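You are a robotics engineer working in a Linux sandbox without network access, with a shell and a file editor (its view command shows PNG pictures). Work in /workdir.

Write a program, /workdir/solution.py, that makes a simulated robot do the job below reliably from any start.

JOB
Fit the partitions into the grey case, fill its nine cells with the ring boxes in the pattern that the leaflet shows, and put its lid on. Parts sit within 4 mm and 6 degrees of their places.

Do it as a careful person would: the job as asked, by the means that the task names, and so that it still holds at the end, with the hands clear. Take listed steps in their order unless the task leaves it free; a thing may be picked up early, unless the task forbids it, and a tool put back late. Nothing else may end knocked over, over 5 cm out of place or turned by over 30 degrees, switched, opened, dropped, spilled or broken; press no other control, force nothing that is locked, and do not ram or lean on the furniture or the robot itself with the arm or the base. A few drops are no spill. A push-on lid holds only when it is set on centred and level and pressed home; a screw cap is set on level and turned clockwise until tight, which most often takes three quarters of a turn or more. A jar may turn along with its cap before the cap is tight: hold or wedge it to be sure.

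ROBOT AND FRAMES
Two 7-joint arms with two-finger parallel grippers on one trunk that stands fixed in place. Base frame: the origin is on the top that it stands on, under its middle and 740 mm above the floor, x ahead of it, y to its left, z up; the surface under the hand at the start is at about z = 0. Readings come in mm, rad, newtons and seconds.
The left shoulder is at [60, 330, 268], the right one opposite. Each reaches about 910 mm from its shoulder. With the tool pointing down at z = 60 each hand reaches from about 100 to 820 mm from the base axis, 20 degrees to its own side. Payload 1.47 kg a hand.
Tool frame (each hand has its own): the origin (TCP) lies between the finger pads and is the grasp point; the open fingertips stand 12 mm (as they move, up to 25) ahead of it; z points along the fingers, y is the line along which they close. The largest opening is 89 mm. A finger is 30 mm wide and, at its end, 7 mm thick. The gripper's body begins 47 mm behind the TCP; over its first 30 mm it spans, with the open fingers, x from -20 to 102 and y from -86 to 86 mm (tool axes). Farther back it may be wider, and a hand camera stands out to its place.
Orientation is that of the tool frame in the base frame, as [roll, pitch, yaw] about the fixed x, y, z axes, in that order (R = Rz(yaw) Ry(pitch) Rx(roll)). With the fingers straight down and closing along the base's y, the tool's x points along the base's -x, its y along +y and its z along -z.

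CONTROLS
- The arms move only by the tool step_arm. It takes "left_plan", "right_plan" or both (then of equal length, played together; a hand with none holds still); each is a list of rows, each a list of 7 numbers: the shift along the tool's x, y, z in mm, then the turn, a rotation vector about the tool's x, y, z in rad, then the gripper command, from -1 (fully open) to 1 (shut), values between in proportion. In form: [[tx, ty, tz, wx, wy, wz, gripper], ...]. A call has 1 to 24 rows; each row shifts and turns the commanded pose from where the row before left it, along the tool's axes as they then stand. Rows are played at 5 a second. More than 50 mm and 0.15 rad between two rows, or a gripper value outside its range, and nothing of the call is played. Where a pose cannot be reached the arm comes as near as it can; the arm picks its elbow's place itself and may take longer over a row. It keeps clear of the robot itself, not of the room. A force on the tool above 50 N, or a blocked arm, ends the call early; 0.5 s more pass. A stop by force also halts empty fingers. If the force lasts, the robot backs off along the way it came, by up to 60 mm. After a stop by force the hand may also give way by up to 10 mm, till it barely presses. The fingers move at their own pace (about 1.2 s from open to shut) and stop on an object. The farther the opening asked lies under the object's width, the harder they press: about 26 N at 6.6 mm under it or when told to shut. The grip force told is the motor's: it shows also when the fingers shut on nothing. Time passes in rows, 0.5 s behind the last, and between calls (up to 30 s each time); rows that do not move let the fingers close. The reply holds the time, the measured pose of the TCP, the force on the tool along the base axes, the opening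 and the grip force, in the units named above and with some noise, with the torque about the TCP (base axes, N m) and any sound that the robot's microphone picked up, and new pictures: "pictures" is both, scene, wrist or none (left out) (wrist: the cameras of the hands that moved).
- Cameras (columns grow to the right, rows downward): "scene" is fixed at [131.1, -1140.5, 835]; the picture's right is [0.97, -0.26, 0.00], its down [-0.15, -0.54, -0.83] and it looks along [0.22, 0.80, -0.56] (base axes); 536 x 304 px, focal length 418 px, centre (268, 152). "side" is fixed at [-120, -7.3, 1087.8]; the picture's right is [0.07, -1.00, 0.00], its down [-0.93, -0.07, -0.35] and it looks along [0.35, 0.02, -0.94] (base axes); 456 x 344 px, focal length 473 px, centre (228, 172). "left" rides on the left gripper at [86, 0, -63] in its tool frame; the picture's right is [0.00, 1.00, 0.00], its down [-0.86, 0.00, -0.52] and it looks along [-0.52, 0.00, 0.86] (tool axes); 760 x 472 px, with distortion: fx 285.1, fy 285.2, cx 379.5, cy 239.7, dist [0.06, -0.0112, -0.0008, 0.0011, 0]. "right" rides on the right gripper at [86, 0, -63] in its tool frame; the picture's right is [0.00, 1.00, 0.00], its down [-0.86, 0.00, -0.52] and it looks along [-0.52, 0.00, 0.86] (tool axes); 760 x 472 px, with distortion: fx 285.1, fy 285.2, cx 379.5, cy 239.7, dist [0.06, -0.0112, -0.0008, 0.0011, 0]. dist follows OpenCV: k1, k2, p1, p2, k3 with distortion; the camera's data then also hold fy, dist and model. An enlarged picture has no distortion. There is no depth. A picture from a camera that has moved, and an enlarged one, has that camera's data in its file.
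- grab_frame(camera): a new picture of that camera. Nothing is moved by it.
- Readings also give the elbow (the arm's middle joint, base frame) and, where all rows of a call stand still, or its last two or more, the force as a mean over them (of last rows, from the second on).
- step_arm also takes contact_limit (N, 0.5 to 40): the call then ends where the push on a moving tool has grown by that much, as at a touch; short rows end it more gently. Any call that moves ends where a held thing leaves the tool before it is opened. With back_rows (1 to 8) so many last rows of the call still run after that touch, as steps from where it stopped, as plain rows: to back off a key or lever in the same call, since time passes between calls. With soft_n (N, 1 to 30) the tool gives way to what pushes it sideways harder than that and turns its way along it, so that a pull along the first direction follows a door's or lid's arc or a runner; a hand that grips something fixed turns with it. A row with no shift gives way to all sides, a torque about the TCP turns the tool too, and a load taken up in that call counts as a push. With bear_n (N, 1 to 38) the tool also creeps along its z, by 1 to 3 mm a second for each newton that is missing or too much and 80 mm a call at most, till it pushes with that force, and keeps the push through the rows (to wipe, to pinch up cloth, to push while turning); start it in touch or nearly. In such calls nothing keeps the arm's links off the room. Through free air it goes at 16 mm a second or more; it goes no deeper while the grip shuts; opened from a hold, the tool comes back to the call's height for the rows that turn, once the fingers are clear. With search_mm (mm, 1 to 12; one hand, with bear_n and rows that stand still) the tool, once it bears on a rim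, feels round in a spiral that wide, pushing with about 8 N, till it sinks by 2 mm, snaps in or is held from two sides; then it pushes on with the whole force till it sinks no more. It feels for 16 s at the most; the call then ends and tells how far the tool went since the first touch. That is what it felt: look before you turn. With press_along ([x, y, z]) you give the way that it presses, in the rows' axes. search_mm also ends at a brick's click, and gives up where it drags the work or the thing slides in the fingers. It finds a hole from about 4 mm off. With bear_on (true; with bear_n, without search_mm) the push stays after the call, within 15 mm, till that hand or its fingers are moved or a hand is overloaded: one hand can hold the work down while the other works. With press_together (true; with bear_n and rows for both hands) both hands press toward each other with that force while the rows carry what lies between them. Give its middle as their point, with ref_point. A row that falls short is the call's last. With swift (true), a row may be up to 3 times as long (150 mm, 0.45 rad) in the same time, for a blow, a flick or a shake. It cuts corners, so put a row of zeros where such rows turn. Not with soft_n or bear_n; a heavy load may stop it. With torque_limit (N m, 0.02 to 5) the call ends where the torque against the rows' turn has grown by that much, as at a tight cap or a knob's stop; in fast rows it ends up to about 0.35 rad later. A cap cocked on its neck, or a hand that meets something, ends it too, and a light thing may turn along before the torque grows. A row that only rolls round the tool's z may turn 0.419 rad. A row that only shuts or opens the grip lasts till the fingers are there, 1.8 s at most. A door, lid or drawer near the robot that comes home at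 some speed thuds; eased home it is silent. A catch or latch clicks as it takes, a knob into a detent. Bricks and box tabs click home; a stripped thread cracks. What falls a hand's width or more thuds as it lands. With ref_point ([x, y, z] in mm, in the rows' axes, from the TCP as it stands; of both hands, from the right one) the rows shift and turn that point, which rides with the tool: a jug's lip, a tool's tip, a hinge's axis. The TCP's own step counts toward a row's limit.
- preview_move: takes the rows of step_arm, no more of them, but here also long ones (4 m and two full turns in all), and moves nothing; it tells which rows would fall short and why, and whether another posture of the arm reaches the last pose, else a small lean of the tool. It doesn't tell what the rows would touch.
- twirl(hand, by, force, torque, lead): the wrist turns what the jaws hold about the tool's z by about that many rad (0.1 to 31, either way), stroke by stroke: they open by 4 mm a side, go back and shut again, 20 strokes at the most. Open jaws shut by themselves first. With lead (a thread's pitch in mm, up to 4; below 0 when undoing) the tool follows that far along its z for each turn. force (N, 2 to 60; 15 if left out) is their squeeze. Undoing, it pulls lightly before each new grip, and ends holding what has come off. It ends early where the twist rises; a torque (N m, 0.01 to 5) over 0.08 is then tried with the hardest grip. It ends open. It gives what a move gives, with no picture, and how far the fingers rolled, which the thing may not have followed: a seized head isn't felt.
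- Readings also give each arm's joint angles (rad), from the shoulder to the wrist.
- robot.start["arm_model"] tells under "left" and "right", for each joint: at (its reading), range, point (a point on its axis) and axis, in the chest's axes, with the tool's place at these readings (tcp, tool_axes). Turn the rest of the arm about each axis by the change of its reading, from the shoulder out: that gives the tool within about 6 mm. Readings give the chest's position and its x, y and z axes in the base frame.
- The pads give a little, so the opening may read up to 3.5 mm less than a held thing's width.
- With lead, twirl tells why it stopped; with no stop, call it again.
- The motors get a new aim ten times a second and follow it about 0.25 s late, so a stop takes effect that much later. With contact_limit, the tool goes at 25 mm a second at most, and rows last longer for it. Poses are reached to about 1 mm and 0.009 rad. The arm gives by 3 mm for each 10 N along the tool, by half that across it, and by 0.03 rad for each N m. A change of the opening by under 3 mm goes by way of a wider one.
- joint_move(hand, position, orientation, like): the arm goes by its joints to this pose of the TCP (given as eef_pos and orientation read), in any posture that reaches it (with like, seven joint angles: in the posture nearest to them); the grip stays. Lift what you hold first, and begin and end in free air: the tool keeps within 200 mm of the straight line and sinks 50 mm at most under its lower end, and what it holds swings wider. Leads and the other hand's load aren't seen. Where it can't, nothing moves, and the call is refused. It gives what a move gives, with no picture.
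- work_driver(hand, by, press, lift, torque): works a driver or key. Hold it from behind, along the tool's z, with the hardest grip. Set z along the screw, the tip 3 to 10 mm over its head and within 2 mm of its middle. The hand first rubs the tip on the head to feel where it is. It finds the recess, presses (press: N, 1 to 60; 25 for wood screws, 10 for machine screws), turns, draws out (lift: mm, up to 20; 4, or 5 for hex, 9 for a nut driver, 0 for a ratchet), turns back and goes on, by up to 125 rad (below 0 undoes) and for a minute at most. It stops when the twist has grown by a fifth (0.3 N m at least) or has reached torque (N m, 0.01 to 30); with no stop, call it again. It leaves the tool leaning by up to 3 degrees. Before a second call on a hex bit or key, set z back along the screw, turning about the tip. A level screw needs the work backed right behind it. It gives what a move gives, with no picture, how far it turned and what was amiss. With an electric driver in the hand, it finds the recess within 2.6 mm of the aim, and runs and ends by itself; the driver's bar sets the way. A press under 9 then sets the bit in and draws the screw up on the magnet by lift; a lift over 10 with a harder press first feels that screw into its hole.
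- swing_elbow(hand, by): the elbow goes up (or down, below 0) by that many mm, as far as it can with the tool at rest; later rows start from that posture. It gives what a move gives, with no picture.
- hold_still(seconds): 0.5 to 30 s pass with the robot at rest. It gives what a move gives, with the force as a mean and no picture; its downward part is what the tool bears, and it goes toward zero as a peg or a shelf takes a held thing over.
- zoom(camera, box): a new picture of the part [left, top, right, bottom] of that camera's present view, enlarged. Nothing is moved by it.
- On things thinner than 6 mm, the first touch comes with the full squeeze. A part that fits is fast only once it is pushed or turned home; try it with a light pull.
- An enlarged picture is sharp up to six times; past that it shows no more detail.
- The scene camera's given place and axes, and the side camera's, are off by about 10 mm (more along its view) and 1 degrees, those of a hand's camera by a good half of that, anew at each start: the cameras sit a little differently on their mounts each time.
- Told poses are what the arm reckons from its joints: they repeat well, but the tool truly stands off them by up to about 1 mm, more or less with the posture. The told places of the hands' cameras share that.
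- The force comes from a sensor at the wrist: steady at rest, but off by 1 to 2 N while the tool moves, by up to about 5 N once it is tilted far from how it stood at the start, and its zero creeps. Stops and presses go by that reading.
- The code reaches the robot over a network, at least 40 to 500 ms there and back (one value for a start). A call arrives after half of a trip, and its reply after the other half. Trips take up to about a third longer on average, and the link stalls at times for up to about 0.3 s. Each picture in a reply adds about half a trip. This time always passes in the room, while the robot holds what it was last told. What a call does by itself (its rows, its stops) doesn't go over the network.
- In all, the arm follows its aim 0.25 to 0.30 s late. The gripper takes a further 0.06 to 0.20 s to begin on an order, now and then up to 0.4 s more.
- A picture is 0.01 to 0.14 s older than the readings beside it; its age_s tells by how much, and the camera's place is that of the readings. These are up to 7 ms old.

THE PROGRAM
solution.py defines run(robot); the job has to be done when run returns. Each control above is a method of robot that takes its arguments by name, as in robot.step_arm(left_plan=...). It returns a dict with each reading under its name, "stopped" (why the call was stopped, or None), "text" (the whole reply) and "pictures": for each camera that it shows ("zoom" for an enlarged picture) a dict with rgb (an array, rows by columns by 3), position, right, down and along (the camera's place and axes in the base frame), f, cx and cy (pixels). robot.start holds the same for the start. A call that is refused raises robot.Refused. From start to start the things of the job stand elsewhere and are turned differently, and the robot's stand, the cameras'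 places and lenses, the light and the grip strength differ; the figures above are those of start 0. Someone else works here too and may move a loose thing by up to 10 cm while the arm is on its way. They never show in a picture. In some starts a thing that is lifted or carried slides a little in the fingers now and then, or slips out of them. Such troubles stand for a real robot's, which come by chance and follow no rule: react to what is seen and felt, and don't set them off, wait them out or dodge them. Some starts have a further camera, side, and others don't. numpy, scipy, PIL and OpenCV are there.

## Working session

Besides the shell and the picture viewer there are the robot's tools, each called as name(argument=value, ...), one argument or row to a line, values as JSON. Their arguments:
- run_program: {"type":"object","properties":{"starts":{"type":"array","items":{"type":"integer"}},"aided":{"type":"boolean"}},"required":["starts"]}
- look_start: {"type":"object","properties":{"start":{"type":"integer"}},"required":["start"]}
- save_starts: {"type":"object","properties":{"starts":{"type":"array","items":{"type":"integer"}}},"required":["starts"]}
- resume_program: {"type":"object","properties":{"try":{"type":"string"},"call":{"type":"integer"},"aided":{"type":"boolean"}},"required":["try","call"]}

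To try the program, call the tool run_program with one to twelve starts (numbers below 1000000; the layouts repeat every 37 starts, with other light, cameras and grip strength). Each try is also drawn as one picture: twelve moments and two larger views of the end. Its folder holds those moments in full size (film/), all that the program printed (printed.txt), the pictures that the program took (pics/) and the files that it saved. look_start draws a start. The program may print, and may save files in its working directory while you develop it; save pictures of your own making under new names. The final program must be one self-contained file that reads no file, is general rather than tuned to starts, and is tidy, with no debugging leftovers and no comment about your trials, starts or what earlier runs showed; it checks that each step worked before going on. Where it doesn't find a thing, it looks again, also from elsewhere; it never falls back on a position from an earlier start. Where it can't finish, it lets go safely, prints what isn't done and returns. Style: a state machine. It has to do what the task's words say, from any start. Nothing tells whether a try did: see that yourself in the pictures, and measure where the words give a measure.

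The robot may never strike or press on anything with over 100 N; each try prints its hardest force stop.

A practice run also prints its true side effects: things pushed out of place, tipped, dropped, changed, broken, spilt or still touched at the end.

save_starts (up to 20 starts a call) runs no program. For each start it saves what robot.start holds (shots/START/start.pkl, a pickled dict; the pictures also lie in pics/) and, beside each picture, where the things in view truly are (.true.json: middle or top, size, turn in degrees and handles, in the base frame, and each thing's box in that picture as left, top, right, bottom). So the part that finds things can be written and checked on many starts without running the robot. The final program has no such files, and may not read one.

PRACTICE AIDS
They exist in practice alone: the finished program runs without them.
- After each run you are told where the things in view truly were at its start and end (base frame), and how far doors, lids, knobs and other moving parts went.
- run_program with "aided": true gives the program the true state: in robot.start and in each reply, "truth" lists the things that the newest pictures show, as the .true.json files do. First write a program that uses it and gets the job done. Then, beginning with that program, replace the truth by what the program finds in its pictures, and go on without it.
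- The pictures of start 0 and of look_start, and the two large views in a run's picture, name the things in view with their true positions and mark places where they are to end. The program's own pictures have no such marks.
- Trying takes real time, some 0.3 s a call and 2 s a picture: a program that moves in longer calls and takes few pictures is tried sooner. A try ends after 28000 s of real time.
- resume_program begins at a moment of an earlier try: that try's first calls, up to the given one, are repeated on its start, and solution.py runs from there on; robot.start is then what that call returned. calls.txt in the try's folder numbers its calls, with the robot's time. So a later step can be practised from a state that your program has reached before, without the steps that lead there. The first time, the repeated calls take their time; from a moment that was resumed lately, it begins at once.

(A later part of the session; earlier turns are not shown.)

View /workdir/runs/055_start2002/film.png

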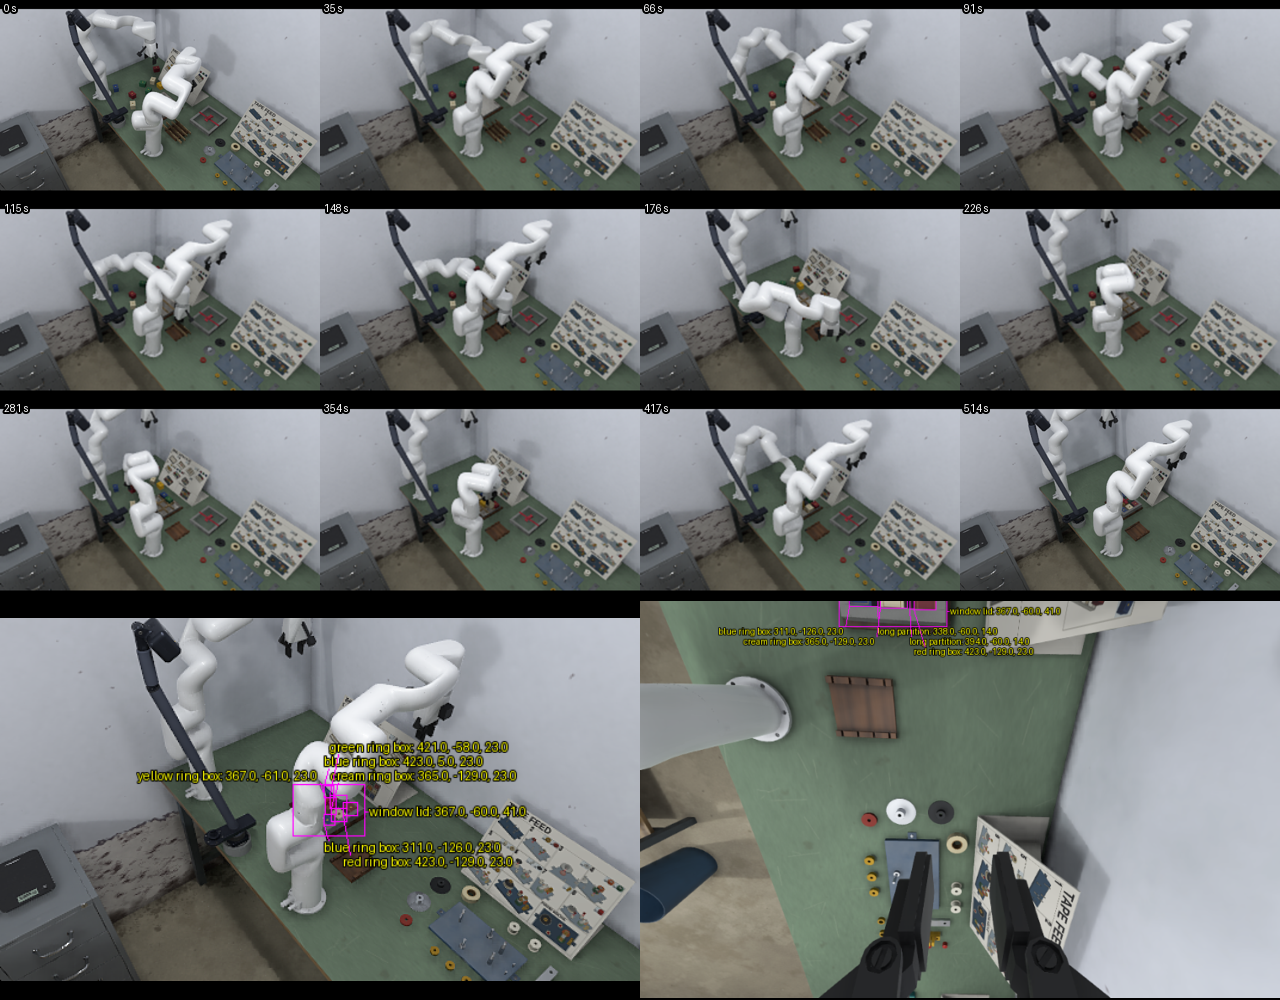

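```bash
cd /workdir && ls runs/055_start2002 && cat src/a_geom.py src/b_kin.py src/c_room.py src/d_arm.py
```

```text
calls.txt
film
film.png
pics
printed.txt
solution.py
"""Packs the ring box case: partitions, nine ring boxes, lid."""
import contextlib
import copy
import functools
import itertools
import math

import cv2
import numpy as np
from scipy.optimize import least_squares
from scipy.spatial.transform import Rotation

# Lengths are in mm, angles in rad, places in the base frame unless a name says otherwise.

UP = np.array([0.0, 0.0, 1.0])


# ---------------------------------------------------------------- poses

def rot(vector):
    return cv2.Rodrigues(np.asarray(vector, float).reshape(3, 1))[0]


def rotvec(matrix):
    skew = np.array([matrix[2, 1] - matrix[1, 2], matrix[0, 2] - matrix[2, 0], matrix[1, 0] - matrix[0, 1]]) / 2
    sine, cosine = math.sqrt(skew @ skew), (np.trace(matrix) - 1) / 2
    if cosine < 0:
        return Rotation.from_matrix(matrix).as_rotvec()
    return skew * (math.atan2(sine, cosine) / sine if sine > 1e-9 else 1.0)


def pose(position=(0, 0, 0), matrix=None):
    result = np.eye(4)
    result[:3, 3] = position
    if matrix is not None:
        result[:3, :3] = matrix
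    return result


def flat_pose(x, y, z, yaw):
    return pose((x, y, z), rot((0, 0, yaw)))


def nudge(six):
    """The pose made of a shift and a rotation vector."""
    return pose(six[:3], rot(six[3:6]))


def inverse(p):
    return pose(-p[:3, :3].T @ p[:3, 3], p[:3, :3].T)


def apply(p, points):
    return np.asarray(points, float) @ p[:3, :3].T + p[:3, 3]


def shifted(p, shift):
    return pose(p[:3, 3] + shift, p[:3, :3])


def raised(p, height):
    return shifted(p, UP * height)


def withdrawn(tool_pose, distance):
    """The tool moved along the plane of its pads, as steeply upward as that allows."""
    way = UP - tool_pose[:3, 1] * tool_pose[2, 1]
    return shifted(tool_pose, distance * way / np.linalg.norm(way))


def yaw_of(p):
    return math.atan2(p[1, 0], p[0, 0])


def tilt_of(p):
    return math.acos(min(1.0, max(-1.0, p[2, 2])))


def wrap(angle, period=2 * math.pi):
    return (angle + period / 2) % period - period / 2


def apart(a, b):
    """Distance and angle between two poses."""
    return np.linalg.norm(a[:3, 3] - b[:3, 3]), np.linalg.norm(rotvec(a[:3, :3].T @ b[:3, :3]))


def toward(a, b, fraction):
    step = inverse(a) @ b
    return a @ pose(step[:3, 3] * fraction, rot(rotvec(step[:3, :3]) * fraction))


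def turned_like(place, other):
    """Every part looks the same after half a turn: of its two poses, the one that is nearer to the other pose."""
    return place if place[:3, 0] @ other[:3, 0] >= 0 else place @ flat_pose(0, 0, 0, math.pi)


def levelled(p, z=None):
    return flat_pose(p[0, 3], p[1, 3], p[2, 3] if z is None else z, yaw_of(p))


def camera_pose(picture):
    left, _, right = np.linalg.svd(np.array([picture["right"], picture["down"], picture["along"]], float).T)
    return pose(picture["position"], left @ right)


def tool_down(yaw, lean=0.0):
    """Fingers down; the camera sits on the side opposite to yaw, and lean swings the fingers away from it."""
    return rot((0, 0, yaw)) @ rot((0, -lean, 0)) @ np.diag([-1.0, 1.0, -1.0])


def line_points(a, b, spacing):
    a, b = np.asarray(a, float), np.asarray(b, float)
    count = max(2, int(round(np.linalg.norm(b - a) / spacing)) + 1)
    return a + np.linspace(0, 1, count)[:, None] * (b - a)


def rectangle(half_x, half_y, z):
    return np.array([[half_x, half_y, z], [-half_x, half_y, z], [-half_x, -half_y, z], [half_x, -half_y, z]], float)


# ---------------------------------------------------------------- arm kinematics

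def turns(axis, angles):
    """A stack of rotations about y (axis 1) or z (axis 2)."""
    angles = np.asarray(angles, float)
    i, j = (axis + 1) % 3, (axis + 2) % 3
    result = np.zeros(angles.shape + (3, 3))
    result[..., axis, axis] = 1
    result[..., i, i] = result[..., j, j] = np.cos(angles)
    result[..., j, i] = np.sin(angles)
    result[..., i, j] = -result[..., j, i]
    return result


class Chain:
    """One arm. With all joints at zero it stands upright and its axes run along z, y, z, y, z, y, z."""

    def __init__(self, model, chest):
        frame, points, axes = pose(chest), [], []
        for point, axis, at in zip(model["point"], model["axis"], model["at"]):
            axis = np.array(axis) / np.linalg.norm(axis)
            points.append(apply(frame, point))
            axes.append(frame[:3, :3] @ axis)
            frame = frame @ pose(point) @ pose(matrix=rot(-axis * at)) @ pose(-np.array(point))
        plane = np.array([1.0, 0.0, 1.0])
        self.sign = np.array([np.sign(axis[2 - i % 2]) for i, axis in enumerate(axes)])
        self.low, self.high = np.array(model["range"]).T
        self.shoulder = points[0]
        self.upper = (points[3] - points[0]) * plane
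        self.fore = (points[4] - points[3]) * plane
        self.hand = (apply(frame, model["tcp"]) - points[4]) * plane
        self.mount = np.round(frame[:3, :3] @ np.array(model["tool_axes"]).T)

    def forward(self, joints):
        """Link rotations (n, 7, 3, 3) and the places of elbow, wrist and TCP for a stack of postures."""
        angles = np.atleast_2d(joints) * self.sign
        links = list(itertools.accumulate((turns(2 - i % 2, angles[:, i]) for i in range(7)), np.matmul))
        elbow = self.shoulder + links[2] @ self.upper
        wrist = elbow + links[3] @ self.fore
        return np.stack(links, 1), elbow, wrist, wrist + links[5] @ self.hand

    def tool(self, joints):
        links, _, _, tcp = self.forward(joints)
        return pose(tcp[0], links[0, 6] @ self.mount)

    def postures(self, target, margin=0.04):
        """All postures that reach the pose, sampled along the last joint."""
        last = np.arange(self.low[6], self.high[6], 0.025)
        sixth = target[:3, :3] @ self.mount.T @ turns(2, -last)
        span = target[:3, 3] - sixth @ self.hand - self.shoulder
        length = np.linalg.norm(span, axis=1)
        along, hinge = span / length[:, None], sixth[:, :, 1]
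        a, b = np.linalg.norm(self.upper), np.linalg.norm(self.fore)
        found = []
        with np.errstate(invalid="ignore", divide="ignore"):
            bend = (np.arccos((length ** 2 - a * a - b * b) / (2 * a * b))
                    + math.atan2(self.upper[0], self.upper[2]) - math.atan2(self.fore[0], self.fore[2]))
            inner = self.upper + turns(1, bend) @ self.fore
            slant = np.arctan2(inner[:, 0], inner[:, 2])
            overlap = (hinge * along).sum(1)
            size = np.sqrt(1 - overlap ** 2)
            first = (hinge - overlap[:, None] * along) / size[:, None]
            swivel = np.arccos(-overlap / (size * np.tan(bend - slant)))
            for side in (1, -1):
                across = np.cos(swivel)[:, None] * first + side * np.sin(swivel)[:, None] * np.cross(along, first)
                third = np.stack([across, np.cross(along, across), along], 2) @ turns(1, -slant)
                rest = (third @ turns(1, bend)).transpose(0, 2, 1) @ sixth
                for lean in (1, -1):
                    found.append(np.stack([
                        np.arctan2(lean * third[:, 1, 2], lean * third[:, 0, 2]), lean * np.arccos(third[:, 2, 2]),
                        np.arctan2(lean * third[:, 2, 1], -lean * third[:, 2, 0]), bend,
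                        np.arctan2(-rest[:, 0, 1], rest[:, 1, 1]), np.arctan2(-rest[:, 2, 0], rest[:, 2, 2]),
                        last], 1) * self.sign)
            found = np.concatenate(found)
            return found[((found > self.low + margin) & (found < self.high - margin)).all(1)]

    def follow(self, joints, target):
        """The posture that small joint steps lead to on the way to a nearby pose; None if it is out of reach."""
        joints = np.array(joints, float)
        for _ in range(40):
            links, elbow, wrist, tcp = (part[0] for part in self.forward(joints))
            error = np.r_[(target[:3, 3] - tcp) / 300, rotvec(target[:3, :3] @ (links[6] @ self.mount).T)]
            size = np.linalg.norm(error)
            if size < 2e-4:
                return joints
            axes = np.array([links[i][:, 2 - i % 2] for i in range(7)]) * self.sign[:, None]
            levers = tcp - np.array([self.shoulder] * 3 + [elbow, wrist, wrist, tcp])
            jacobian = np.hstack([np.cross(axes, levers) / 300, axes]).T
            joints += jacobian.T @ np.linalg.solve(jacobian @ jacobian.T + 1e-4 * np.eye(6), error * min(1, 0.12 / size))
            if (joints < self.low).any() or (joints > self.high).any():
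                break
        return None


# ---------------------------------------------------------------- clearance

MAX_OPENING = 88.8
# link, joint that it is measured from (shoulder, elbow, wrist), x, y, z, radius; the left arm is the mirror image
ARM_BALLS = np.array([
    (0, 0, 0, 0, -262, 62), (0, 0, 0, 0, -200, 48), (0, 0, 0, 0, -150, 48), (0, 0, 0, 0, -100, 48),
    (0, 0, 0, 0, -50, 48), (0, 0, 0, 0, 0, 52), (1, 0, 0, 70, 0, 54), (1, 0, 0, 65, 95, 54), (1, 0, 0, 0, 110, 50),
    (1, 0, 0, 0, 180, 48), (2, 1, -52, 0, -50, 48), (2, 1, 0, 0, 0, 52), (3, 1, 0, -70, 0, 52),
    (3, 1, -72, -65, 65, 52), (3, 1, -77, 0, 75, 50), (3, 1, -77, 0, 160, 45), (4, 2, 0, -20, -130, 40),
    (4, 2, 0, -55, -75, 38), (4, 2, 0, -62, 0, 44), (5, 2, 0, 0, 0, 52), (5, 2, -76, 0, -15, 44),
    (5, 2, -76, 0, 35, 42), (5, 2, -76, 0, 85, 42)], float)
# Detours keep within these angles: in a more contorted posture the robot may take another one than it was asked for.
EASY_JOINTS = (-2.7, -1.05, -2.0, 0.9, -1.2, 0.5, -2.9), (2.7, 1.05, 2.0, 2.8, 1.2, 2.3, 2.9)
FOOT, FAR_LINKS = slice(0, 7), slice(16, None)
POST_BALLS = np.array([(0, 0, 25, 52), (25, 0, 90, 38), (-45, 0, 90, 48), (-120, 0, 810, 80)]
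                      + [(*p, 32) for p in line_points((-40, 0, 130), (-150, 0, 720), 50)], float)


def tip_reach(opening):
    """How far the fingertips stand ahead of the TCP."""
    return float(np.interp(opening, (0, 22, 40, 53, 67, 89), (24.6, 25.0, 24.0, 22.3, 19.4, 14.5)))


def tool_balls(opening):
    """Fingers, gripper and camera as balls (x, y, z, radius) in the tool frame."""
    y, z = opening / 2, tip_reach(opening)
    finger = [(x, y + dy, z - dz, 1) for x in (-14, -5, 5, 14) for dy, dz in ((1, 1), (6, 1), (1, 11), (13, 8.7))]
    finger += [(x, y + 7, z - dz, 7) for x in (-8, 8) for dz in (24, 36)]
    finger += [(0, y + 11, z - 46, 14), (0, y + 26, z - 61, 17), (0, y / 2 + 30, -75, 20), (0, 18, -105, 36)]
    finger = np.array(finger, float)
    rest = [(0, 0, -140, 42), (86, 0, -71, 25), (70, 0, -105, 18), (48, 0, -130, 18)]
    return np.vstack([finger, finger * (1, -1, 1, 1), rest])


def hull_balls(opening):
    """The rougher shape by which the robot keeps the tool clear of itself."""
    side = np.array([(0, opening / 2, 12, 18), (0, opening / 2 + 6, -20, 20), (0, 62, -58, 26), (0, 42, -100, 40)], float)
    return np.vstack([side, side * (1, -1, 1, 1), [(0, 0, -140, 44), (86, 0, -71, 28), (55, 0, -115, 25)]])


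def moved_balls(p, balls):
    return np.column_stack([apply(p, balls[:, :3]), balls[:, 3]])


def block_balls(half):
    """Points over the faces of a block, as balls of no size."""
    grid = np.array(list(itertools.product(*(np.linspace(-h, h, 2 + int(h / 16)) for h in half))))
    return np.column_stack([grid, np.zeros(len(grid))])


def ball_gap(balls, others):
    """Least gap between each set of balls in a stack and the other balls."""
    a, b = balls[..., :3], others[..., :3]
    square = (a * a).sum(-1)[..., :, None] + (b * b).sum(-1)[..., None, :] - 2 * a @ np.swapaxes(b, -1, -2)
    return ((np.sqrt(np.abs(square)) - others[..., None, :, 3]).min(-1) - balls[..., 3]).min(-1)


def block_gap(balls, blocks):
    """Least gap between each set of balls in a stack and the blocks, given as (pose, half sizes)."""
    least = np.full(balls.shape[:-2], 1000.0)
    flat = balls.reshape(-1, 4).T.copy()
    for place, half in blocks:
        outside = np.abs(place[:3, :3].T @ (flat[:3] - place[:3, 3:])) - half[:, None]
        distance = np.sqrt((np.maximum(outside, 0) ** 2).sum(0)) + np.minimum(outside.max(0), 0)
        least = np.minimum(least, (distance - flat[3]).reshape(balls.shape[:-1]).min(-1))
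    return least


def arm_balls(chain, joints):
    """The balls of the links and the poses of the tool for a stack of postures."""
    links, elbow, wrist, tcp = chain.forward(joints)
    origins = np.stack([np.broadcast_to(chain.shoulder, elbow.shape), elbow, wrist], 1)
    local = ARM_BALLS[:, 2:5] * (1, chain.sign[0], 1)
    centres = origins[:, ARM_BALLS[:, 1].astype(int)] + np.einsum(
        "nkij,kj->nki", links[:, ARM_BALLS[:, 0].astype(int)], local)
    radii = np.broadcast_to(ARM_BALLS[:, 5:], centres.shape[:2] + (1,))
    return np.concatenate([centres, radii], 2), links[:, 6] @ chain.mount, tcp


def all_balls(chain, joints, tool):
    """The balls of the links and those of the tool for a stack of postures."""
    links, turn, tcp = arm_balls(chain, joints)
    centres = tcp[:, None] + tool[:, :3] @ turn.transpose(0, 2, 1)
    return links, np.concatenate([centres, np.broadcast_to(tool[:, 3:], centres.shape[:2] + (1,))], 2)


class Space:
    """The room that one arm has: walls, the rest of the robot, leaflet stands and low things."""

    # from the walls, the table top, the post, the arms; links and tool from the stands; tool from low things
    MARGINS = np.array([32.0, 130.0, 5.0, 26.0, 25.0, 25.0, 10.0])

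    def __init__(self, chain, opening, load, walls, stands, things, other_arm):
        self.chain, self.walls, self.stands, self.things, self.other_arm = chain, walls, stands, things, other_arm
        rough = np.vstack([hull_balls(opening), load[::3]])
        self.tool, self.rough = np.vstack([rough, tool_balls(opening), load]), len(rough)

    def slack(self, joints, arm_only=False):
        """By how much each posture is clear beyond each margin."""
        links, tool = all_balls(self.chain, joints, self.tool[:self.rough] if arm_only else self.tool)
        moving, rough, fine = links[:, FOOT.stop - 1:], tool[:, :self.rough], tool[:, self.rough:]
        both = np.concatenate([moving, rough], 1)
        arms = np.min([ball_gap(np.concatenate([links[:, FAR_LINKS], rough], 1), links[:, FOOT]),
                       ball_gap(rough, links[:, 7:18]) + 16, ball_gap(both, self.other_arm)], 0)
        gaps = [block_gap(both, self.walls), moving[:, :, 2].min(1), ball_gap(both, POST_BALLS), arms,
                block_gap(moving, self.stands)]
        if not arm_only:
            gaps += [block_gap(fine, self.stands), block_gap(fine, self.things)]
        return np.column_stack(gaps) - self.MARGINS[:len(gaps)]

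    def crowding(self, joints):
        """The cost of each posture for coming near something. The robot guards itself, so that margin may be cut."""
        slack = self.slack(joints, arm_only=True)
        return np.where((slack > (0, 0, 0, -22, 0)).all(1), 2.0 * np.exp(-np.maximum(slack.min(1), -22) / 12), np.inf)

    def best_postures(self, target, near=None, count=3):
        """A few clear postures for the pose, unlike each other, as (cost, joints), the best first."""
        found = self.chain.postures(target)[::2]
        if not len(found):
            return []
        to_limit = np.minimum(found - self.chain.low, self.chain.high - found)
        cost = ((600 - self.chain.forward(found)[1][:, 2]) / 300 + 0.25 * found[:, 2] ** 2 + 0.25 * found[:, 4] ** 2
                + 1.5 * np.exp(-to_limit / 0.2).sum(1) + 3.0 * np.exp(-np.abs(found[:, 5]) / 0.2)
                + 1.5 * np.exp(-(found[:, 3] - 0.4) / 0.25))
        if near is not None:
            cost += 0.15 * np.abs(found - near).sum(1)
        keep = cost < cost.min() + 3.5
        found, cost = found[keep], cost[keep] + self.crowding(found[keep])
        best = []
        while len(best) < count and np.isfinite(cost.min()):
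            best.append((cost.min(), found[cost.argmin()]))
            cost[np.abs(found - best[-1][1]).max(1) < 0.6] = np.inf
        return best

    def passable(self, way, floor):
        for a, b in zip(way, way[1:]):
            between = line_points(a, b, 0.04)
            if (self.slack(between[::6]) < floor).any() or (self.slack(between) < floor).any():
                return False
        return True

    def route(self, start, goal, retry=0):
        """Postures to go through, by straight joint moves; None if no way is found. Each retry gives another way."""
        floor = np.minimum(0.0, self.slack(np.array([start, goal])).min(0) - 2)
        ends = [(start, goal)]
        for height in (0, 25, 60, 130, 220):
            if height:
                lifted = [self.chain.follow(q, raised(self.chain.tool(q), height)) for q in (start, goal)]
                ends.append(tuple(old if new is None else new for old, new in zip(ends[-1], lifted)))
            a, b = ends[-1]
            low = [self.chain.tool(q)[2, 3] for q in (a, b)]
            middle = self.chain.tool((a + b) / 2)
            bowed = self.chain.follow((a + b) / 2, raised(middle, max(0.0, max(low) - middle[2, 3])))
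            for way in ([start, a, b, goal], [start, a, bowed, b, goal]):
                if retry < 2 and height >= 100 * retry and all(q is not None for q in way) and self.passable(way, floor):
                    return way[1:]
        trees = [[[end[0], lifted] for lifted in end if self.passable([end[0], lifted], floor)] for end in zip(*ends)]
        way = self.wander(trees, floor, np.random.default_rng(retry))
        return None if way is None else self.shortened(way, floor)[1:]

    def wander(self, trees, floor, dice):
        """Grows the lists of clear ways that lead out from both ends, ever more widely, till two of them meet."""
        start, goal = (tree[0][0] for tree in trees)
        for attempt in range(900):
            grown, other = trees[attempt % 2], trees[1 - attempt % 2]
            target = start + (goal - start) * dice.random() + dice.normal(0, 0.25 + min(1.2, attempt / 150), 7)
            target = np.clip(target, *EASY_JOINTS)
            way = min(grown, key=lambda way: math.dist(way[-1], target))
            target = way[-1] + (target - way[-1]) * min(1.0, 1.2 / math.dist(way[-1], target))
            if self.slack(target[None]).min() > 5 and self.passable([way[-1], target], floor):
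                grown.append(way + [target])
                rest = min(other, key=lambda way: math.dist(way[-1], target))
                if self.passable([target, rest[-1]], floor):
                    return (grown[-1] + rest[::-1])[::1 - 2 * (attempt % 2)]
        return None

    def shortened(self, way, floor):
        """The way without the postures that can be skipped; the lifted ones at its ends stay."""
        short, last = way[:2], 1
        while last < len(way) - 2:
            last = next(i for i in range(len(way) - 2, last, -1) if i == last + 1 or self.passable([way[last], way[i]], floor))
            short.append(way[last])
        return short + way[-1:]

# ---------------------------------------------------------------- moving

class Trouble(Exception):
    """A step did not work; the state that tried it may look again and retry."""


class NoWay(Trouble):
    """An arm can't get to where it was sent; it still stands in free air."""


class Arm:
    """One arm with its gripper: keeps the newest readings and plays moves."""

    def __init__(self, robot, name, readings):
        self.robot, self.name, self.readings = robot, name, readings
        self.chain = Chain(robot.start["arm_model"][name], robot.start["chest position"])
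        self.opening = MAX_OPENING
        self.load = np.zeros((0, 4))
        self.mount = inverse(self.pose) @ camera_pose(robot.start["pictures"][name])
        self.mount_error = np.zeros(6)
        self.calibrated = False
        self.gains = None
        self.case = None  # where this arm's camera found the case
        self.parking = None
        self.aim = self.pose

    def reading(self, key):
        return np.array(self.readings[f"{self.name}_{key}"], float)

    @property
    def pose(self):
        return pose(self.reading("eef_pos"), Rotation.from_euler("xyz", self.reading("orientation")).as_matrix())

    @property
    def joints(self):
        return self.reading("joint angles")

    @property
    def width(self):
        return float(self.reading("grip_width"))

    def choose_parking(self, walls):
        """High over its own side, with the shoulder's bulge turned to the back; it leans away from a near wall."""
        side = self.chain.sign[0]
        for lean in (-0.1, 0.12, 0.22):
            self.parking = np.array([1.45 * side, lean, -1.45 * side, 1.25, 0.0, 1.9, -1.6 * side]) * self.chain.sign
            if block_gap(arm_balls(self.chain, self.parking)[0], walls)[0] > 50:
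                break

    def note(self, reply):
        self.readings.update(reply)
        return reply

    def plan(self, rows):
        command = float(np.clip(1 - 2 * self.opening / MAX_OPENING, -1, 1))
        return {f"{self.name}_plan": [[float(value) for value in row] + [command] for row in rows]}

    def play(self, rows, **options):
        return self.note(self.robot.step_arm(**self.plan(rows), **options))

    def may_reach(self, target):
        """Whether the robot's guard against meeting itself allows the pose in some posture."""
        step = inverse(self.pose) @ target
        reply = self.robot.preview_move(**self.plan([np.r_[step[:3, 3], rotvec(step[:3, :3])]]))
        return "no clear posture" not in reply["text"]

    def rows_through(self, targets, step):
        rows = []
        for start, end in zip([self.aim, *targets], targets):
            turn, shift = rotvec(start[:3, :3].T @ end[:3, :3]), end[:3, 3] - start[:3, 3]
            count = math.ceil(max(1, np.linalg.norm(shift) / step, np.linalg.norm(turn) / min(0.1, step / 150)))
            rows += [np.r_[(start[:3, :3] @ rot(turn * i / count)).T @ shift / count, turn / count] for i in range(count)]
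        return rows

    def glide(self, *targets, step=20.0, **options):
        """Goes straight from pose to pose; tells whether it got to the last one."""
        rows = self.rows_through(targets, step)
        for first in range(0, len(rows), 24):
            if self.play(rows[first:first + 24], **options)["stopped"]:
                self.aim = self.pose
                return False
        distance, angle = apart(self.pose, targets[-1])
        arrived = distance < 3 and angle < 0.03
        self.aim = targets[-1] if arrived else self.pose
        return arrived

    def grip(self, opening):
        self.opening = opening
        self.play([np.zeros(6)])

    def joint_move(self, joints):
        target = self.chain.tool(joints)
        reply = self.note(self.robot.joint_move(
            hand=self.name, position=target[:3, 3].tolist(), like=np.asarray(joints).tolist(),
            orientation=Rotation.from_matrix(target[:3, :3]).as_euler("xyz").tolist()))
        self.aim = self.pose if reply["stopped"] else target
        return not reply["stopped"]

    def legs(self, start, goal):
        """Splits a joint move until the tool keeps near the straight line between the ends of each part."""
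        path = self.chain.forward(start + np.linspace(0, 1, 9)[:, None] * (goal - start))[3]
        stray = np.linalg.norm(path - (path[0] + np.linspace(0, 1, 9)[:, None] * (path[-1] - path[0])), axis=1)
        if stray.max() < 120 and path[:, 2].min() > min(path[0, 2], path[-1, 2]) - 30:
            return [goal] if np.abs(goal - start).max() > 0.004 else []
        return self.legs(start, (start + goal) / 2) + self.legs((start + goal) / 2, goal)
```

```bash
cd /workdir && cat src/e_parts.py src/g_view.py
```

```text
# ---------------------------------------------------------------- the parts and their places

# The case's frame lies on the table under its middle; x points away from the robot, y along the long side.
CASE_HALF = np.array([85.5, 103.5])
CASE_RIM, CASE_WALL, CASE_FLOOR = 26.0, 3.0, 3.0
SLOT_X, SLOT_Y = 28.0, 34.0
CELLS = list(itertools.product((1, 0, -1), repeat=2))  # the far row first, each row from left to right
HOLDER_HALF, HOLDER_TOP = np.array([96.5, 114.5]), 12.0
RACK_BED = 6.0
# A part's frame lies at its middle, with x along its length and z up. The lid is measured without its bow.
HALF = {"long": np.array([99.5, 1.5, 11.0]), "short": np.array([81.5, 1.5, 11.0]),
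        "box": np.array([27.0, 20.0, 20.0]), "lid": np.array([107.0, 89.0, 14.0])}
BOW_HALF, KNOT_WIDTH = np.array([34.0, 12.0, 10.0]), 22.0
LID_SEAT = 31.0
LEAFLET_HALF_WIDTH, LEAFLET_LENGTH, LEAFLET_TOP, LEAFLET_LEAN = 210.0, 308.0, 268.0, math.radians(30)
# How far toward the camera's end a partition may be held, and the cost; from 20 on that end of a long one is well in view.
OFF_CENTRE = {"long": {20: 0, 35: 1.2, 55: 2.9, 0: 3, -30: 4.5, -55: 6}, "short": {3: 0, 53: 3, -53: 6}}
NOTCH = {"long": (SLOT_Y, 1), "short": (SLOT_X, -1)}  # how far from the middle, and whether it opens up or down


class Part:
    def __init__(self, kind, place, colour=None):
        self.kind, self.pose, self.colour = kind, place, colour
        self.half = HALF[kind]
        self.seen_from = 0.0  # the camera's distance, if the pose comes from a single view

    def __str__(self):
        return {"box": f"{self.colour} ring box", "lid": "lid"}.get(self.kind, f"{self.kind} partition")

    def overlaps(self, other):
        """Whether two sightings are too near each other to be of two parts."""
        alike = self.kind == other.kind or {self.kind, other.kind} == {"long", "short"}
        return alike and bool((np.abs(apply(inverse(self.pose), other.pose[:3, 3])) < self.half + 11).all())

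    @property
    def blocks(self):
        blocks = [(self.pose, self.half)]
        if self.kind == "lid":
            blocks.append((self.pose @ pose(UP * (self.half[2] + BOW_HALF[2])), BOW_HALF))
        return blocks


class Seat:
    """Where one part belongs, in the case's frame."""

    def __init__(self, kind, x, y, z, yaw, colour=None):
        self.kind, self.colour, self.local = kind, colour, flat_pose(x, y, z, yaw)
        self.part = None
        self.tries = self.searches = 0

    def __str__(self):
        return f"{Part(self.kind, None, self.colour)} at ({self.local[0, 3]:.0f}, {self.local[1, 3]:.0f}) in the case"

    def takes(self, part):
        return (part.kind, part.colour) == (self.kind, self.colour)


def seats_in_order(pattern):
    """The leaflet's steps: long partitions, short partitions, the three rows, the lid."""
    across, level = math.pi / 2, CASE_FLOOR + HALF["long"][2]
    seats = [Seat("long", x, 0, level, across) for x in (SLOT_X, -SLOT_X)]
    seats += [Seat("short", 0, y, level, 0) for y in (SLOT_Y, -SLOT_Y)]
    for (row, column), colour in zip(CELLS, pattern):
        seats.append(Seat("box", 2 * SLOT_X * row, 2 * SLOT_Y * column, CASE_FLOOR + HALF["box"][2], across, colour))
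    return seats + [Seat("lid", 0, 0, LID_SEAT, across)]


class Grasp:
    """A way to hold a part: the TCP's pose in the part's frame, and the openings round it."""

    def __init__(self, local, width, play, cost):
        self.local, self.width, self.cost = local, width, cost
        self.opening, self.release = width + 2 * play, width + (5 if width > 30 else min(play, 7))

    def squared(self, held):
        """A part's pose in the tool frame once the shut fingers have centred it and turned it square to them."""
        meant = inverse(self.local)
        return pose(held[:3, 3] * (1, 0, 1), rot(rotvec(held[:3, :3] @ meant[:3, :3].T) * (0, 1, 0)) @ meant[:3, :3])


def pinch(yaw, lean, along, lowest, width):
    """The TCP's pose with the fingertips' lower corner at the height lowest and their middle near along."""
    turn = tool_down(yaw, lean)
    tip = turn[:, 0] * along * (1, 1, 0) + UP * (lowest + 15 * abs(math.sin(lean)))
    return pose(tip - turn[:, 2] * (tip_reach(width) - 6) + UP * 6 * math.cos(lean), turn)


def grasps_for(part):
    """Upright grasps first; the tool leans only about the line along which the fingers close."""
    found = []
    leans = [math.radians(degrees) for degrees in (0, -14, 14, -26, 26, -36, 36)]
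    for yaw, lean in itertools.product((0, math.pi), leans):
        if part.kind == "box":
            for turn, width, cost in ((0, 2 * part.half[1], 0), (math.pi / 2, 2 * part.half[0], 1.0)):
                for depth, play, worse in ((14.5, 8, 0), (14.5, 4, 1.5), (6.2, 4, 2.5)):
                    found.append(Grasp(pinch(yaw + turn, lean, 0, part.half[2] - depth, width), width, play,
                                       cost + worse + 5 * abs(lean)))
        elif part.kind == "lid":
            found.append(Grasp(pinch(yaw, lean, 0, part.half[2] + 2.5, KNOT_WIDTH), KNOT_WIDTH, 9, 8 * abs(lean)))
        else:
            for along, worse in OFF_CENTRE[part.kind].items():
                for depth, play, cost in ((14 if abs(along) < 25 else 12, 5.5, 0), (12, 3, 4), (5.5, 5.5, 5)):
                    found.append(Grasp(pinch(yaw, lean, along, part.half[2] - depth, 3), 3, play, cost + worse + 6 * abs(lean)))
    return found


def side_grasps(part):
    """Ways to take a toppled box: as if the side that is uppermost were its top."""
    quarters = [pose(matrix=rot(axis * count * math.pi / 2)) for axis in np.eye(3)[:2] for count in range(4)]
    turn = max(quarters, key=lambda turn: (part.pose @ turn)[2, 2])
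    twin = Part("box", part.pose @ turn)
    twin.half = np.abs(part.half @ turn[:3, :3])
    grasps = grasps_for(twin)
    for grasp in grasps:
        grasp.local = turn @ grasp.local
    return grasps


def edge_pinches(part):
    """Ways to pinch a partition that lies flat by its long edges, near one end, with the fingertips at its underside."""
    found, width = [], 2 * part.half[2]
    for end, yaw, (inset, play, cost) in itertools.product((1, -1), (0, math.pi), ((14, 5, 0), (3, 5, 1.5), (30, 5, 2), (8, 2.5, 3))):
        x, y, z = apply(part.pose, (end * (part.half[0] - inset), 0, 0))
        underside = max(0.0, z - np.abs(part.pose[2, 1:3]) @ part.half[1:])
        pick = flat_pose(x, y, 0, yaw_of(part.pose)) @ pinch(yaw, 0, 0, underside + 1, width)
        found.append(Grasp(inverse(part.pose) @ pick, width, play, cost))
    return found


def presses(part):
    """Ways to set the shut fingertips on a partition that lies flat, near its middle."""
    found = []
    for along, aside, yaw in itertools.product((0, 30, -30, 60, -60), (0, 6, -6), (0, math.pi)):
        spot = levelled(part.pose @ pose((along, 0, 0))) @ pose((0, aside, 0))
        press = spot @ pinch(yaw, 0, 0, part.half[1], 0)
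        found.append(Grasp(inverse(part.pose) @ press, 0, 0, abs(along) / 15 + abs(aside) / 6))
    return found


def tray_blocks(place, half, wall, top):
    return [(place @ pose((x, y, 0)), np.array([half_x, half_y, top]))
            for x, y, half_x, half_y in frame_patch(*(half - wall), wall)]


def frame_patch(half_x, half_y, width):
    """The four rectangles (x, y, half x, half y) of a band that lies round a rectangle."""
    return [(side * (half_x + width / 2), 0, width / 2, half_y + width) for side in (1, -1)] + [
        (0, side * (half_y + width / 2), half_x, width / 2) for side in (1, -1)]


class Table:
    """What is known of the things on the table."""

    def __init__(self):
        self.case = None
        self.leaflet = None
        self.reach = np.full(2, -math.inf)
        self.fence = math.inf
        self.parts = []
        self.seats = []

    def walls(self):
        """Blocks for all that lies ahead of and to the left of the table top that has been seen, and behind the robot."""
        far, left = np.maximum(self.reach, (450, 440))
        return [(pose((0, left + 500, 0)), np.array([3000, 500, 3000]))] + [
            (pose((x, 0, 0)), np.array([500, 3000, 3000])) for x in (far + 500, -800)]

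    def leaflet_blocks(self):
        slab = np.array([85, LEAFLET_HALF_WIDTH, LEAFLET_LENGTH / 2])
        return [] if self.leaflet is None else [(self.leaflet @ pose(matrix=rot((0, LEAFLET_LEAN, 0))) @ pose(slab * (1, 0, 1)), slab)]

    def stands(self):
        """Blocks for the leaflet, and for whatever may stand in the neighbouring workplace beyond the fence."""
        if self.case is None:
            return self.leaflet_blocks()
        return self.leaflet_blocks() + [(pose((self.case[0, 3] + 610, self.fence - 500, 0)), np.array([500, 500, LEAFLET_TOP]))]

    def things(self, without=None):
        """Blocks for the table top and the low things on it."""
        blocks = [(pose(-UP * 100), np.array([3000, 3000, 100]))]
        if self.case is not None:
            blocks += tray_blocks(self.case, CASE_HALF, CASE_WALL, CASE_RIM) + [(self.case, np.r_[CASE_HALF, CASE_FLOOR])]
            blocks += tray_blocks(self.case, HOLDER_HALF, 10.0, HOLDER_TOP)
        return blocks + [block for part in self.parts if part is not without for block in part.blocks]

    def set_case(self, place):
        """The parts that sit in the case go with it."""
        if self.case is not None:
            place = turned_like(place, self.case)
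            for seat in self.seats:
                if seat.part:
                    seat.part.pose = place @ inverse(self.case) @ seat.part.pose
        self.case = place
        self.fence = min(self.fence, place[1, 3] - 400)

    def in_case(self, point, margin=0.0):
        return bool((np.abs(apply(inverse(self.case), point)[:2]) < CASE_HALF + margin).all())

    def astray(self, part):
        """Whether a loose part has toppled, or is a box that has got onto the case or its holder."""
        return tilt_of(part.pose) > 0.15 or part.kind == "box" and self.in_case(part.pose[:3, 3], 35)

    def doubtful(self, part):
        """A box that leans on the case can look upright in a single view."""
        cells = [self.case @ seat.local for seat in self.seats if seat.kind == "box"]
        return part.kind == "box" and part.seen_from > 0 and self.in_case(part.pose[:3, 3], 35) and not any(
            np.allclose(apart(turned_like(part.pose, cell), cell), 0, atol=(7, 0.2)) for cell in cells)

    def packed_round(self, part):
        """The seated boxes next to the part, the nearest first."""
        boxes = [(apart(seat.part.pose, part.pose)[0], seat.part) for seat in self.seats if seat.kind == "box" and seat.part]
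        return [box for distance, box in sorted(boxes, key=lambda pair: pair[0]) if distance < 85]

    def seat_of(self, part):
        return next((seat for seat in self.seats if seat.part is part), None)

    def loose(self, seat):
        """The known parts that would suit the seat and have none yet."""
        return [part for part in self.parts if seat.takes(part) and not self.seat_of(part)]

    def missing(self, seat):
        return sum(map(seat.takes, self.parts)) < sum(map(seat.takes, self.seats))

    def forget(self, part):
        if self.seat_of(part):
            self.seat_of(part).part = None
        self.parts = [other for other in self.parts if other is not part]

    def note(self, found):
        """Takes in parts that were just seen; each takes the place of what was thought to stand there."""
        for new in found:
            rivals = [old for old in self.parts if old.overlaps(new)]
            if any(new.seen_from > max(old.seen_from + 60, 260) or old.kind == "box" and tilt_of(old.pose) > 0.15 for old in rivals):
                continue
            old = next((old for old in rivals if str(old) == str(new)), None)
            for other in rivals:
                if other is not old:
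                    self.forget(other)
            if old is None:
                self.parts.append(new)
                self.fence = min(self.fence, new.pose[1, 3] - np.abs(new.pose[1, :3]) @ new.half - 30)
            elif not self.seat_of(old) or apart(old.pose, new.pose)[0] > 6:
                old.pose, old.seen_from = turned_like(new.pose, old.pose), new.seen_from
                if self.seat_of(old):
                    self.seat_of(old).part = None


# ---------------------------------------------------------------- pictures

# The tints of each material, from its sheen to its shade.
TINTS = {"table": [(-0.14, -0.15), (-0.19, -0.18)], "grey": [(0.0, 0.0), (0.02, -0.02)],
         "cream": [(0.05, -0.12), (0.05, -0.18)], "card": [(0.12, -0.24), (0.15, -0.33), (0.17, -0.42)],
         "wood": [(0.16, -0.08), (0.22, -0.14), (0.36, -0.22)], "red": [(0.5, 0.08), (0.9, 0.12)],
         "green": [(-0.4, -0.23), (-0.7, -0.33)], "blue": [(-0.14, 0.28), (-0.35, 0.5)],
         "yellow": [(0.21, -0.8), (0.23, -1.2)]}
# The tints in which the leaflet prints the boxes.
INKS = {"blue": (-0.11, 0.24), "cream": (0.07, -0.18), "green": (-0.25, -0.2), "red": (0.49, 0.02), "yellow": (0.33, -0.62)}
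BOX_COLOURS = tuple(INKS)


def tint_of(rgb):
    """Red and blue against green, as logarithms: the same in light and in shade."""
    level = np.log(rgb + 3.0)
    return level[..., ::2] - level[..., 1:2]


def share(rgb, *materials):
    """From 0 to 1: how surely each colour is that of one of the materials."""
    tint = tint_of(rgb)
    red, blue = tint[..., 0], tint[..., 1]
    own, rest = (np.sqrt(functools.reduce(np.minimum, [
        (red - r) ** 2 + (blue - b) ** 2 for name, tints in TINTS.items() if (name in materials) == chosen
        for r, b in tints])) for chosen in (True, False))
    return np.clip(0.5 + (rest - own) / (rest + own + 1e-6), 0, 1)


def white_balance(rgb):
    """Gains that give the green table top its usual tint."""
    small = cv2.resize(rgb, None, fx=0.25, fy=0.25, interpolation=cv2.INTER_AREA).reshape(-1, 3)
    tint = tint_of(small.astype(float))
    green = (np.abs(tint.mean(1) + 0.25) < 0.16) & (tint[:, 0] < -0.02) & (small[:, 1] > 40)
    red, blue = np.exp(np.array(TINTS["table"][0]) - np.median(tint[green], 0)) if green.mean() > 0.02 else (1, 1)
    return np.array([red, 1, blue], np.float32)


class View:
    """A picture of a hand camera, with where it was taken from."""

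    def __init__(self, picture, arm):
        if arm.gains is None:
            arm.gains = white_balance(picture["rgb"])
        self.arm, self.width = arm, arm.width
        self.rgb = cv2.GaussianBlur(picture["rgb"].astype(np.float32) * arm.gains, (0, 0), 0.7)
        self.rgb *= 100 / max(10.0, np.median(self.rgb[::4, ::4, 1]))
        self.told = camera_pose(picture)
        self.tool = self.told @ inverse(arm.mount)
        self.focal = np.array([picture["f"], picture.get("fy", picture["f"])])
        self.centre = np.array([picture["cx"], picture["cy"]])
        self.dist = np.array(picture.get("dist", np.zeros(5)), float)

    @property
    def camera(self):
        return self.told @ nudge(self.arm.mount_error)

    @property
    def eye(self):
        return self.camera[:3, 3]

    def pixels(self, points, camera=None):
        """Where the points show; far outside the picture for those that are behind or beside the camera."""
        local = apply(inverse(self.camera if camera is None else camera), points)
        depth = np.maximum(local[..., 2], 1e-3)
        x, y = local[..., 0] / depth, local[..., 1] / depth
        square = np.minimum(x * x + y * y, 3.0)
        k1, k2, p1, p2, k3 = self.dist
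        gain = 1 + square * (k1 + square * (k2 + square * k3))
        x, y = np.clip(x, -3, 3), np.clip(y, -3, 3)
        return np.stack([x * gain + 2 * p1 * x * y + p2 * (square + 2 * x * x),
                         y * gain + 2 * p2 * x * y + p1 * (square + 2 * y * y)], -1) * self.focal + self.centre

    def rays(self, pixels):
        matrix = np.array([[self.focal[0], 0, self.centre[0]], [0, self.focal[1], self.centre[1]], [0, 0, 1]])
        flat = cv2.undistortPoints(np.asarray(pixels, float).reshape(-1, 1, 2), matrix, self.dist)[:, 0]
        return np.column_stack([flat, np.ones(len(flat))]) @ self.camera[:3, :3].T

    def on_level(self, pixels, z):
        """Where the pixels' rays meet the level z; nan for those that do not go down."""
        rays = self.rays(pixels)
        return self.eye + rays * ((z - self.eye[2]) / np.where(rays[:, 2] < -0.05, rays[:, 2], np.nan))[:, None]

    def clear(self):
        """1 where the picture shows something other than the hand's own fingers."""
        balls = moved_balls(self.tool, hull_balls(self.width)[:8] + (0, 0, 0, 8))
        near = np.zeros(self.rgb.shape[:2], np.uint8)
        for ball, pixel in zip(balls, self.pixels(balls[:, :3])):
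            radius = self.focal[0] * 1.5 * ball[3] / np.linalg.norm(ball[:3] - self.eye)
            cv2.circle(near, tuple(int(value) for value in pixel), int(radius), 1, -1)
        smooth = cv2.blur(self.rgb, (3, 3))
        brightest = smooth.max(2)
        dark = (brightest < 52) & (brightest - smooth.min(2) < 5 + 0.1 * brightest)
        fingers = cv2.morphologyEx(near & dark, cv2.MORPH_CLOSE, np.ones((3, 3)))
        return 1 - cv2.dilate(cv2.morphologyEx(fingers, cv2.MORPH_OPEN, np.ones((5, 5))), np.ones((5, 5))).astype(np.float32)

    def at(self, pixels):
        """The colours at an array of pixels, and which of them are in clear view."""
        grid = pixels.reshape(-1, pixels.shape[-2], 2).astype(np.float32)
        colours = cv2.remap(self.rgb, grid, None, cv2.INTER_LINEAR).reshape(pixels.shape[:-1] + (3,))
        return colours, cv2.remap(self.clear, grid, None, cv2.INTER_LINEAR).reshape(pixels.shape[:-1]) > 0.99

    def sample(self, points):
        return self.at(self.pixels(points))

    def steepness(self, points):
        """The sine of the angle at which the camera looks down on the points."""
        return (self.eye[2] - points[..., 2]) / np.linalg.norm(points - self.eye, axis=-1)


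class Sheet:
    """A grid on a level plane: rows run along x, columns along y."""

    def __init__(self, centre, half, step):
        self.step = step
        offsets = [np.arange(-h, h + 0.01, step) for h in np.broadcast_to(half, 2)]
        self.points = np.stack([*np.meshgrid(*offsets, indexing="ij"), np.zeros([len(o) for o in offsets])], -1) + centre

    def peaks(self, score, least, spacing):
        """Row and column of the local maxima, the highest first."""
        size = int(spacing / self.step) | 1
        found = np.argwhere((score >= cv2.dilate(score, np.ones((size, size)))) & (score > least))
        return [tuple(cell) for cell in found[np.argsort(-score[tuple(found.T)])]]

    def layers(self, views, z, *cues):
        """What each cue says of the plane at height z, from the view that sees each cell most steeply; 0 where unseen."""
        points = self.points + UP * z
        colours, steepest = np.zeros(points.shape, np.float32), np.full(points.shape[:2], 0.4)
        for view in views:
            seen, clear = view.sample(points)
            steep = view.steepness(points) * clear
            colours[steep > steepest] = seen[steep > steepest]
            steepest = np.maximum(steep, steepest)
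        return [(cue(colours) * (steepest > 0.4)).astype(np.float32) for cue in cues]

    def match(self, patches, yaws, least, spacing):
        """Places where a pattern fits, as (score, pose), the best first.

        A patch is a layer, a weight and rectangles (x, y, half x, half y) over which the layer's mean is taken."""
        reach = max(math.hypot(abs(x) + half_x, abs(y) + half_y) for _, _, parts in patches for x, y, half_x, half_y in parts)
        offsets = Sheet((0, 0, 0), self.step * math.ceil(reach / self.step), self.step).points
        scores = []
        for yaw in yaws:
            local, total = offsets @ rot((0, 0, yaw)), 0
            for layer, weight, parts in patches:
                kernel = sum(np.clip(0.5 + (half_x - np.abs(local[..., 0] - x)) / self.step, 0, 1)
                             * np.clip(0.5 + (half_y - np.abs(local[..., 1] - y)) / self.step, 0, 1)
                             for x, y, half_x, half_y in parts)
                total = total + cv2.filter2D(layer, -1, weight * kernel / kernel.sum(), borderType=cv2.BORDER_CONSTANT)
            scores.append(total)
        best, turn = np.max(scores, 0), np.argmax(scores, 0)
        return [(best[cell], flat_pose(*self.points[cell], yaws[turn[cell]])) for cell in self.peaks(best, least, spacing)]
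```

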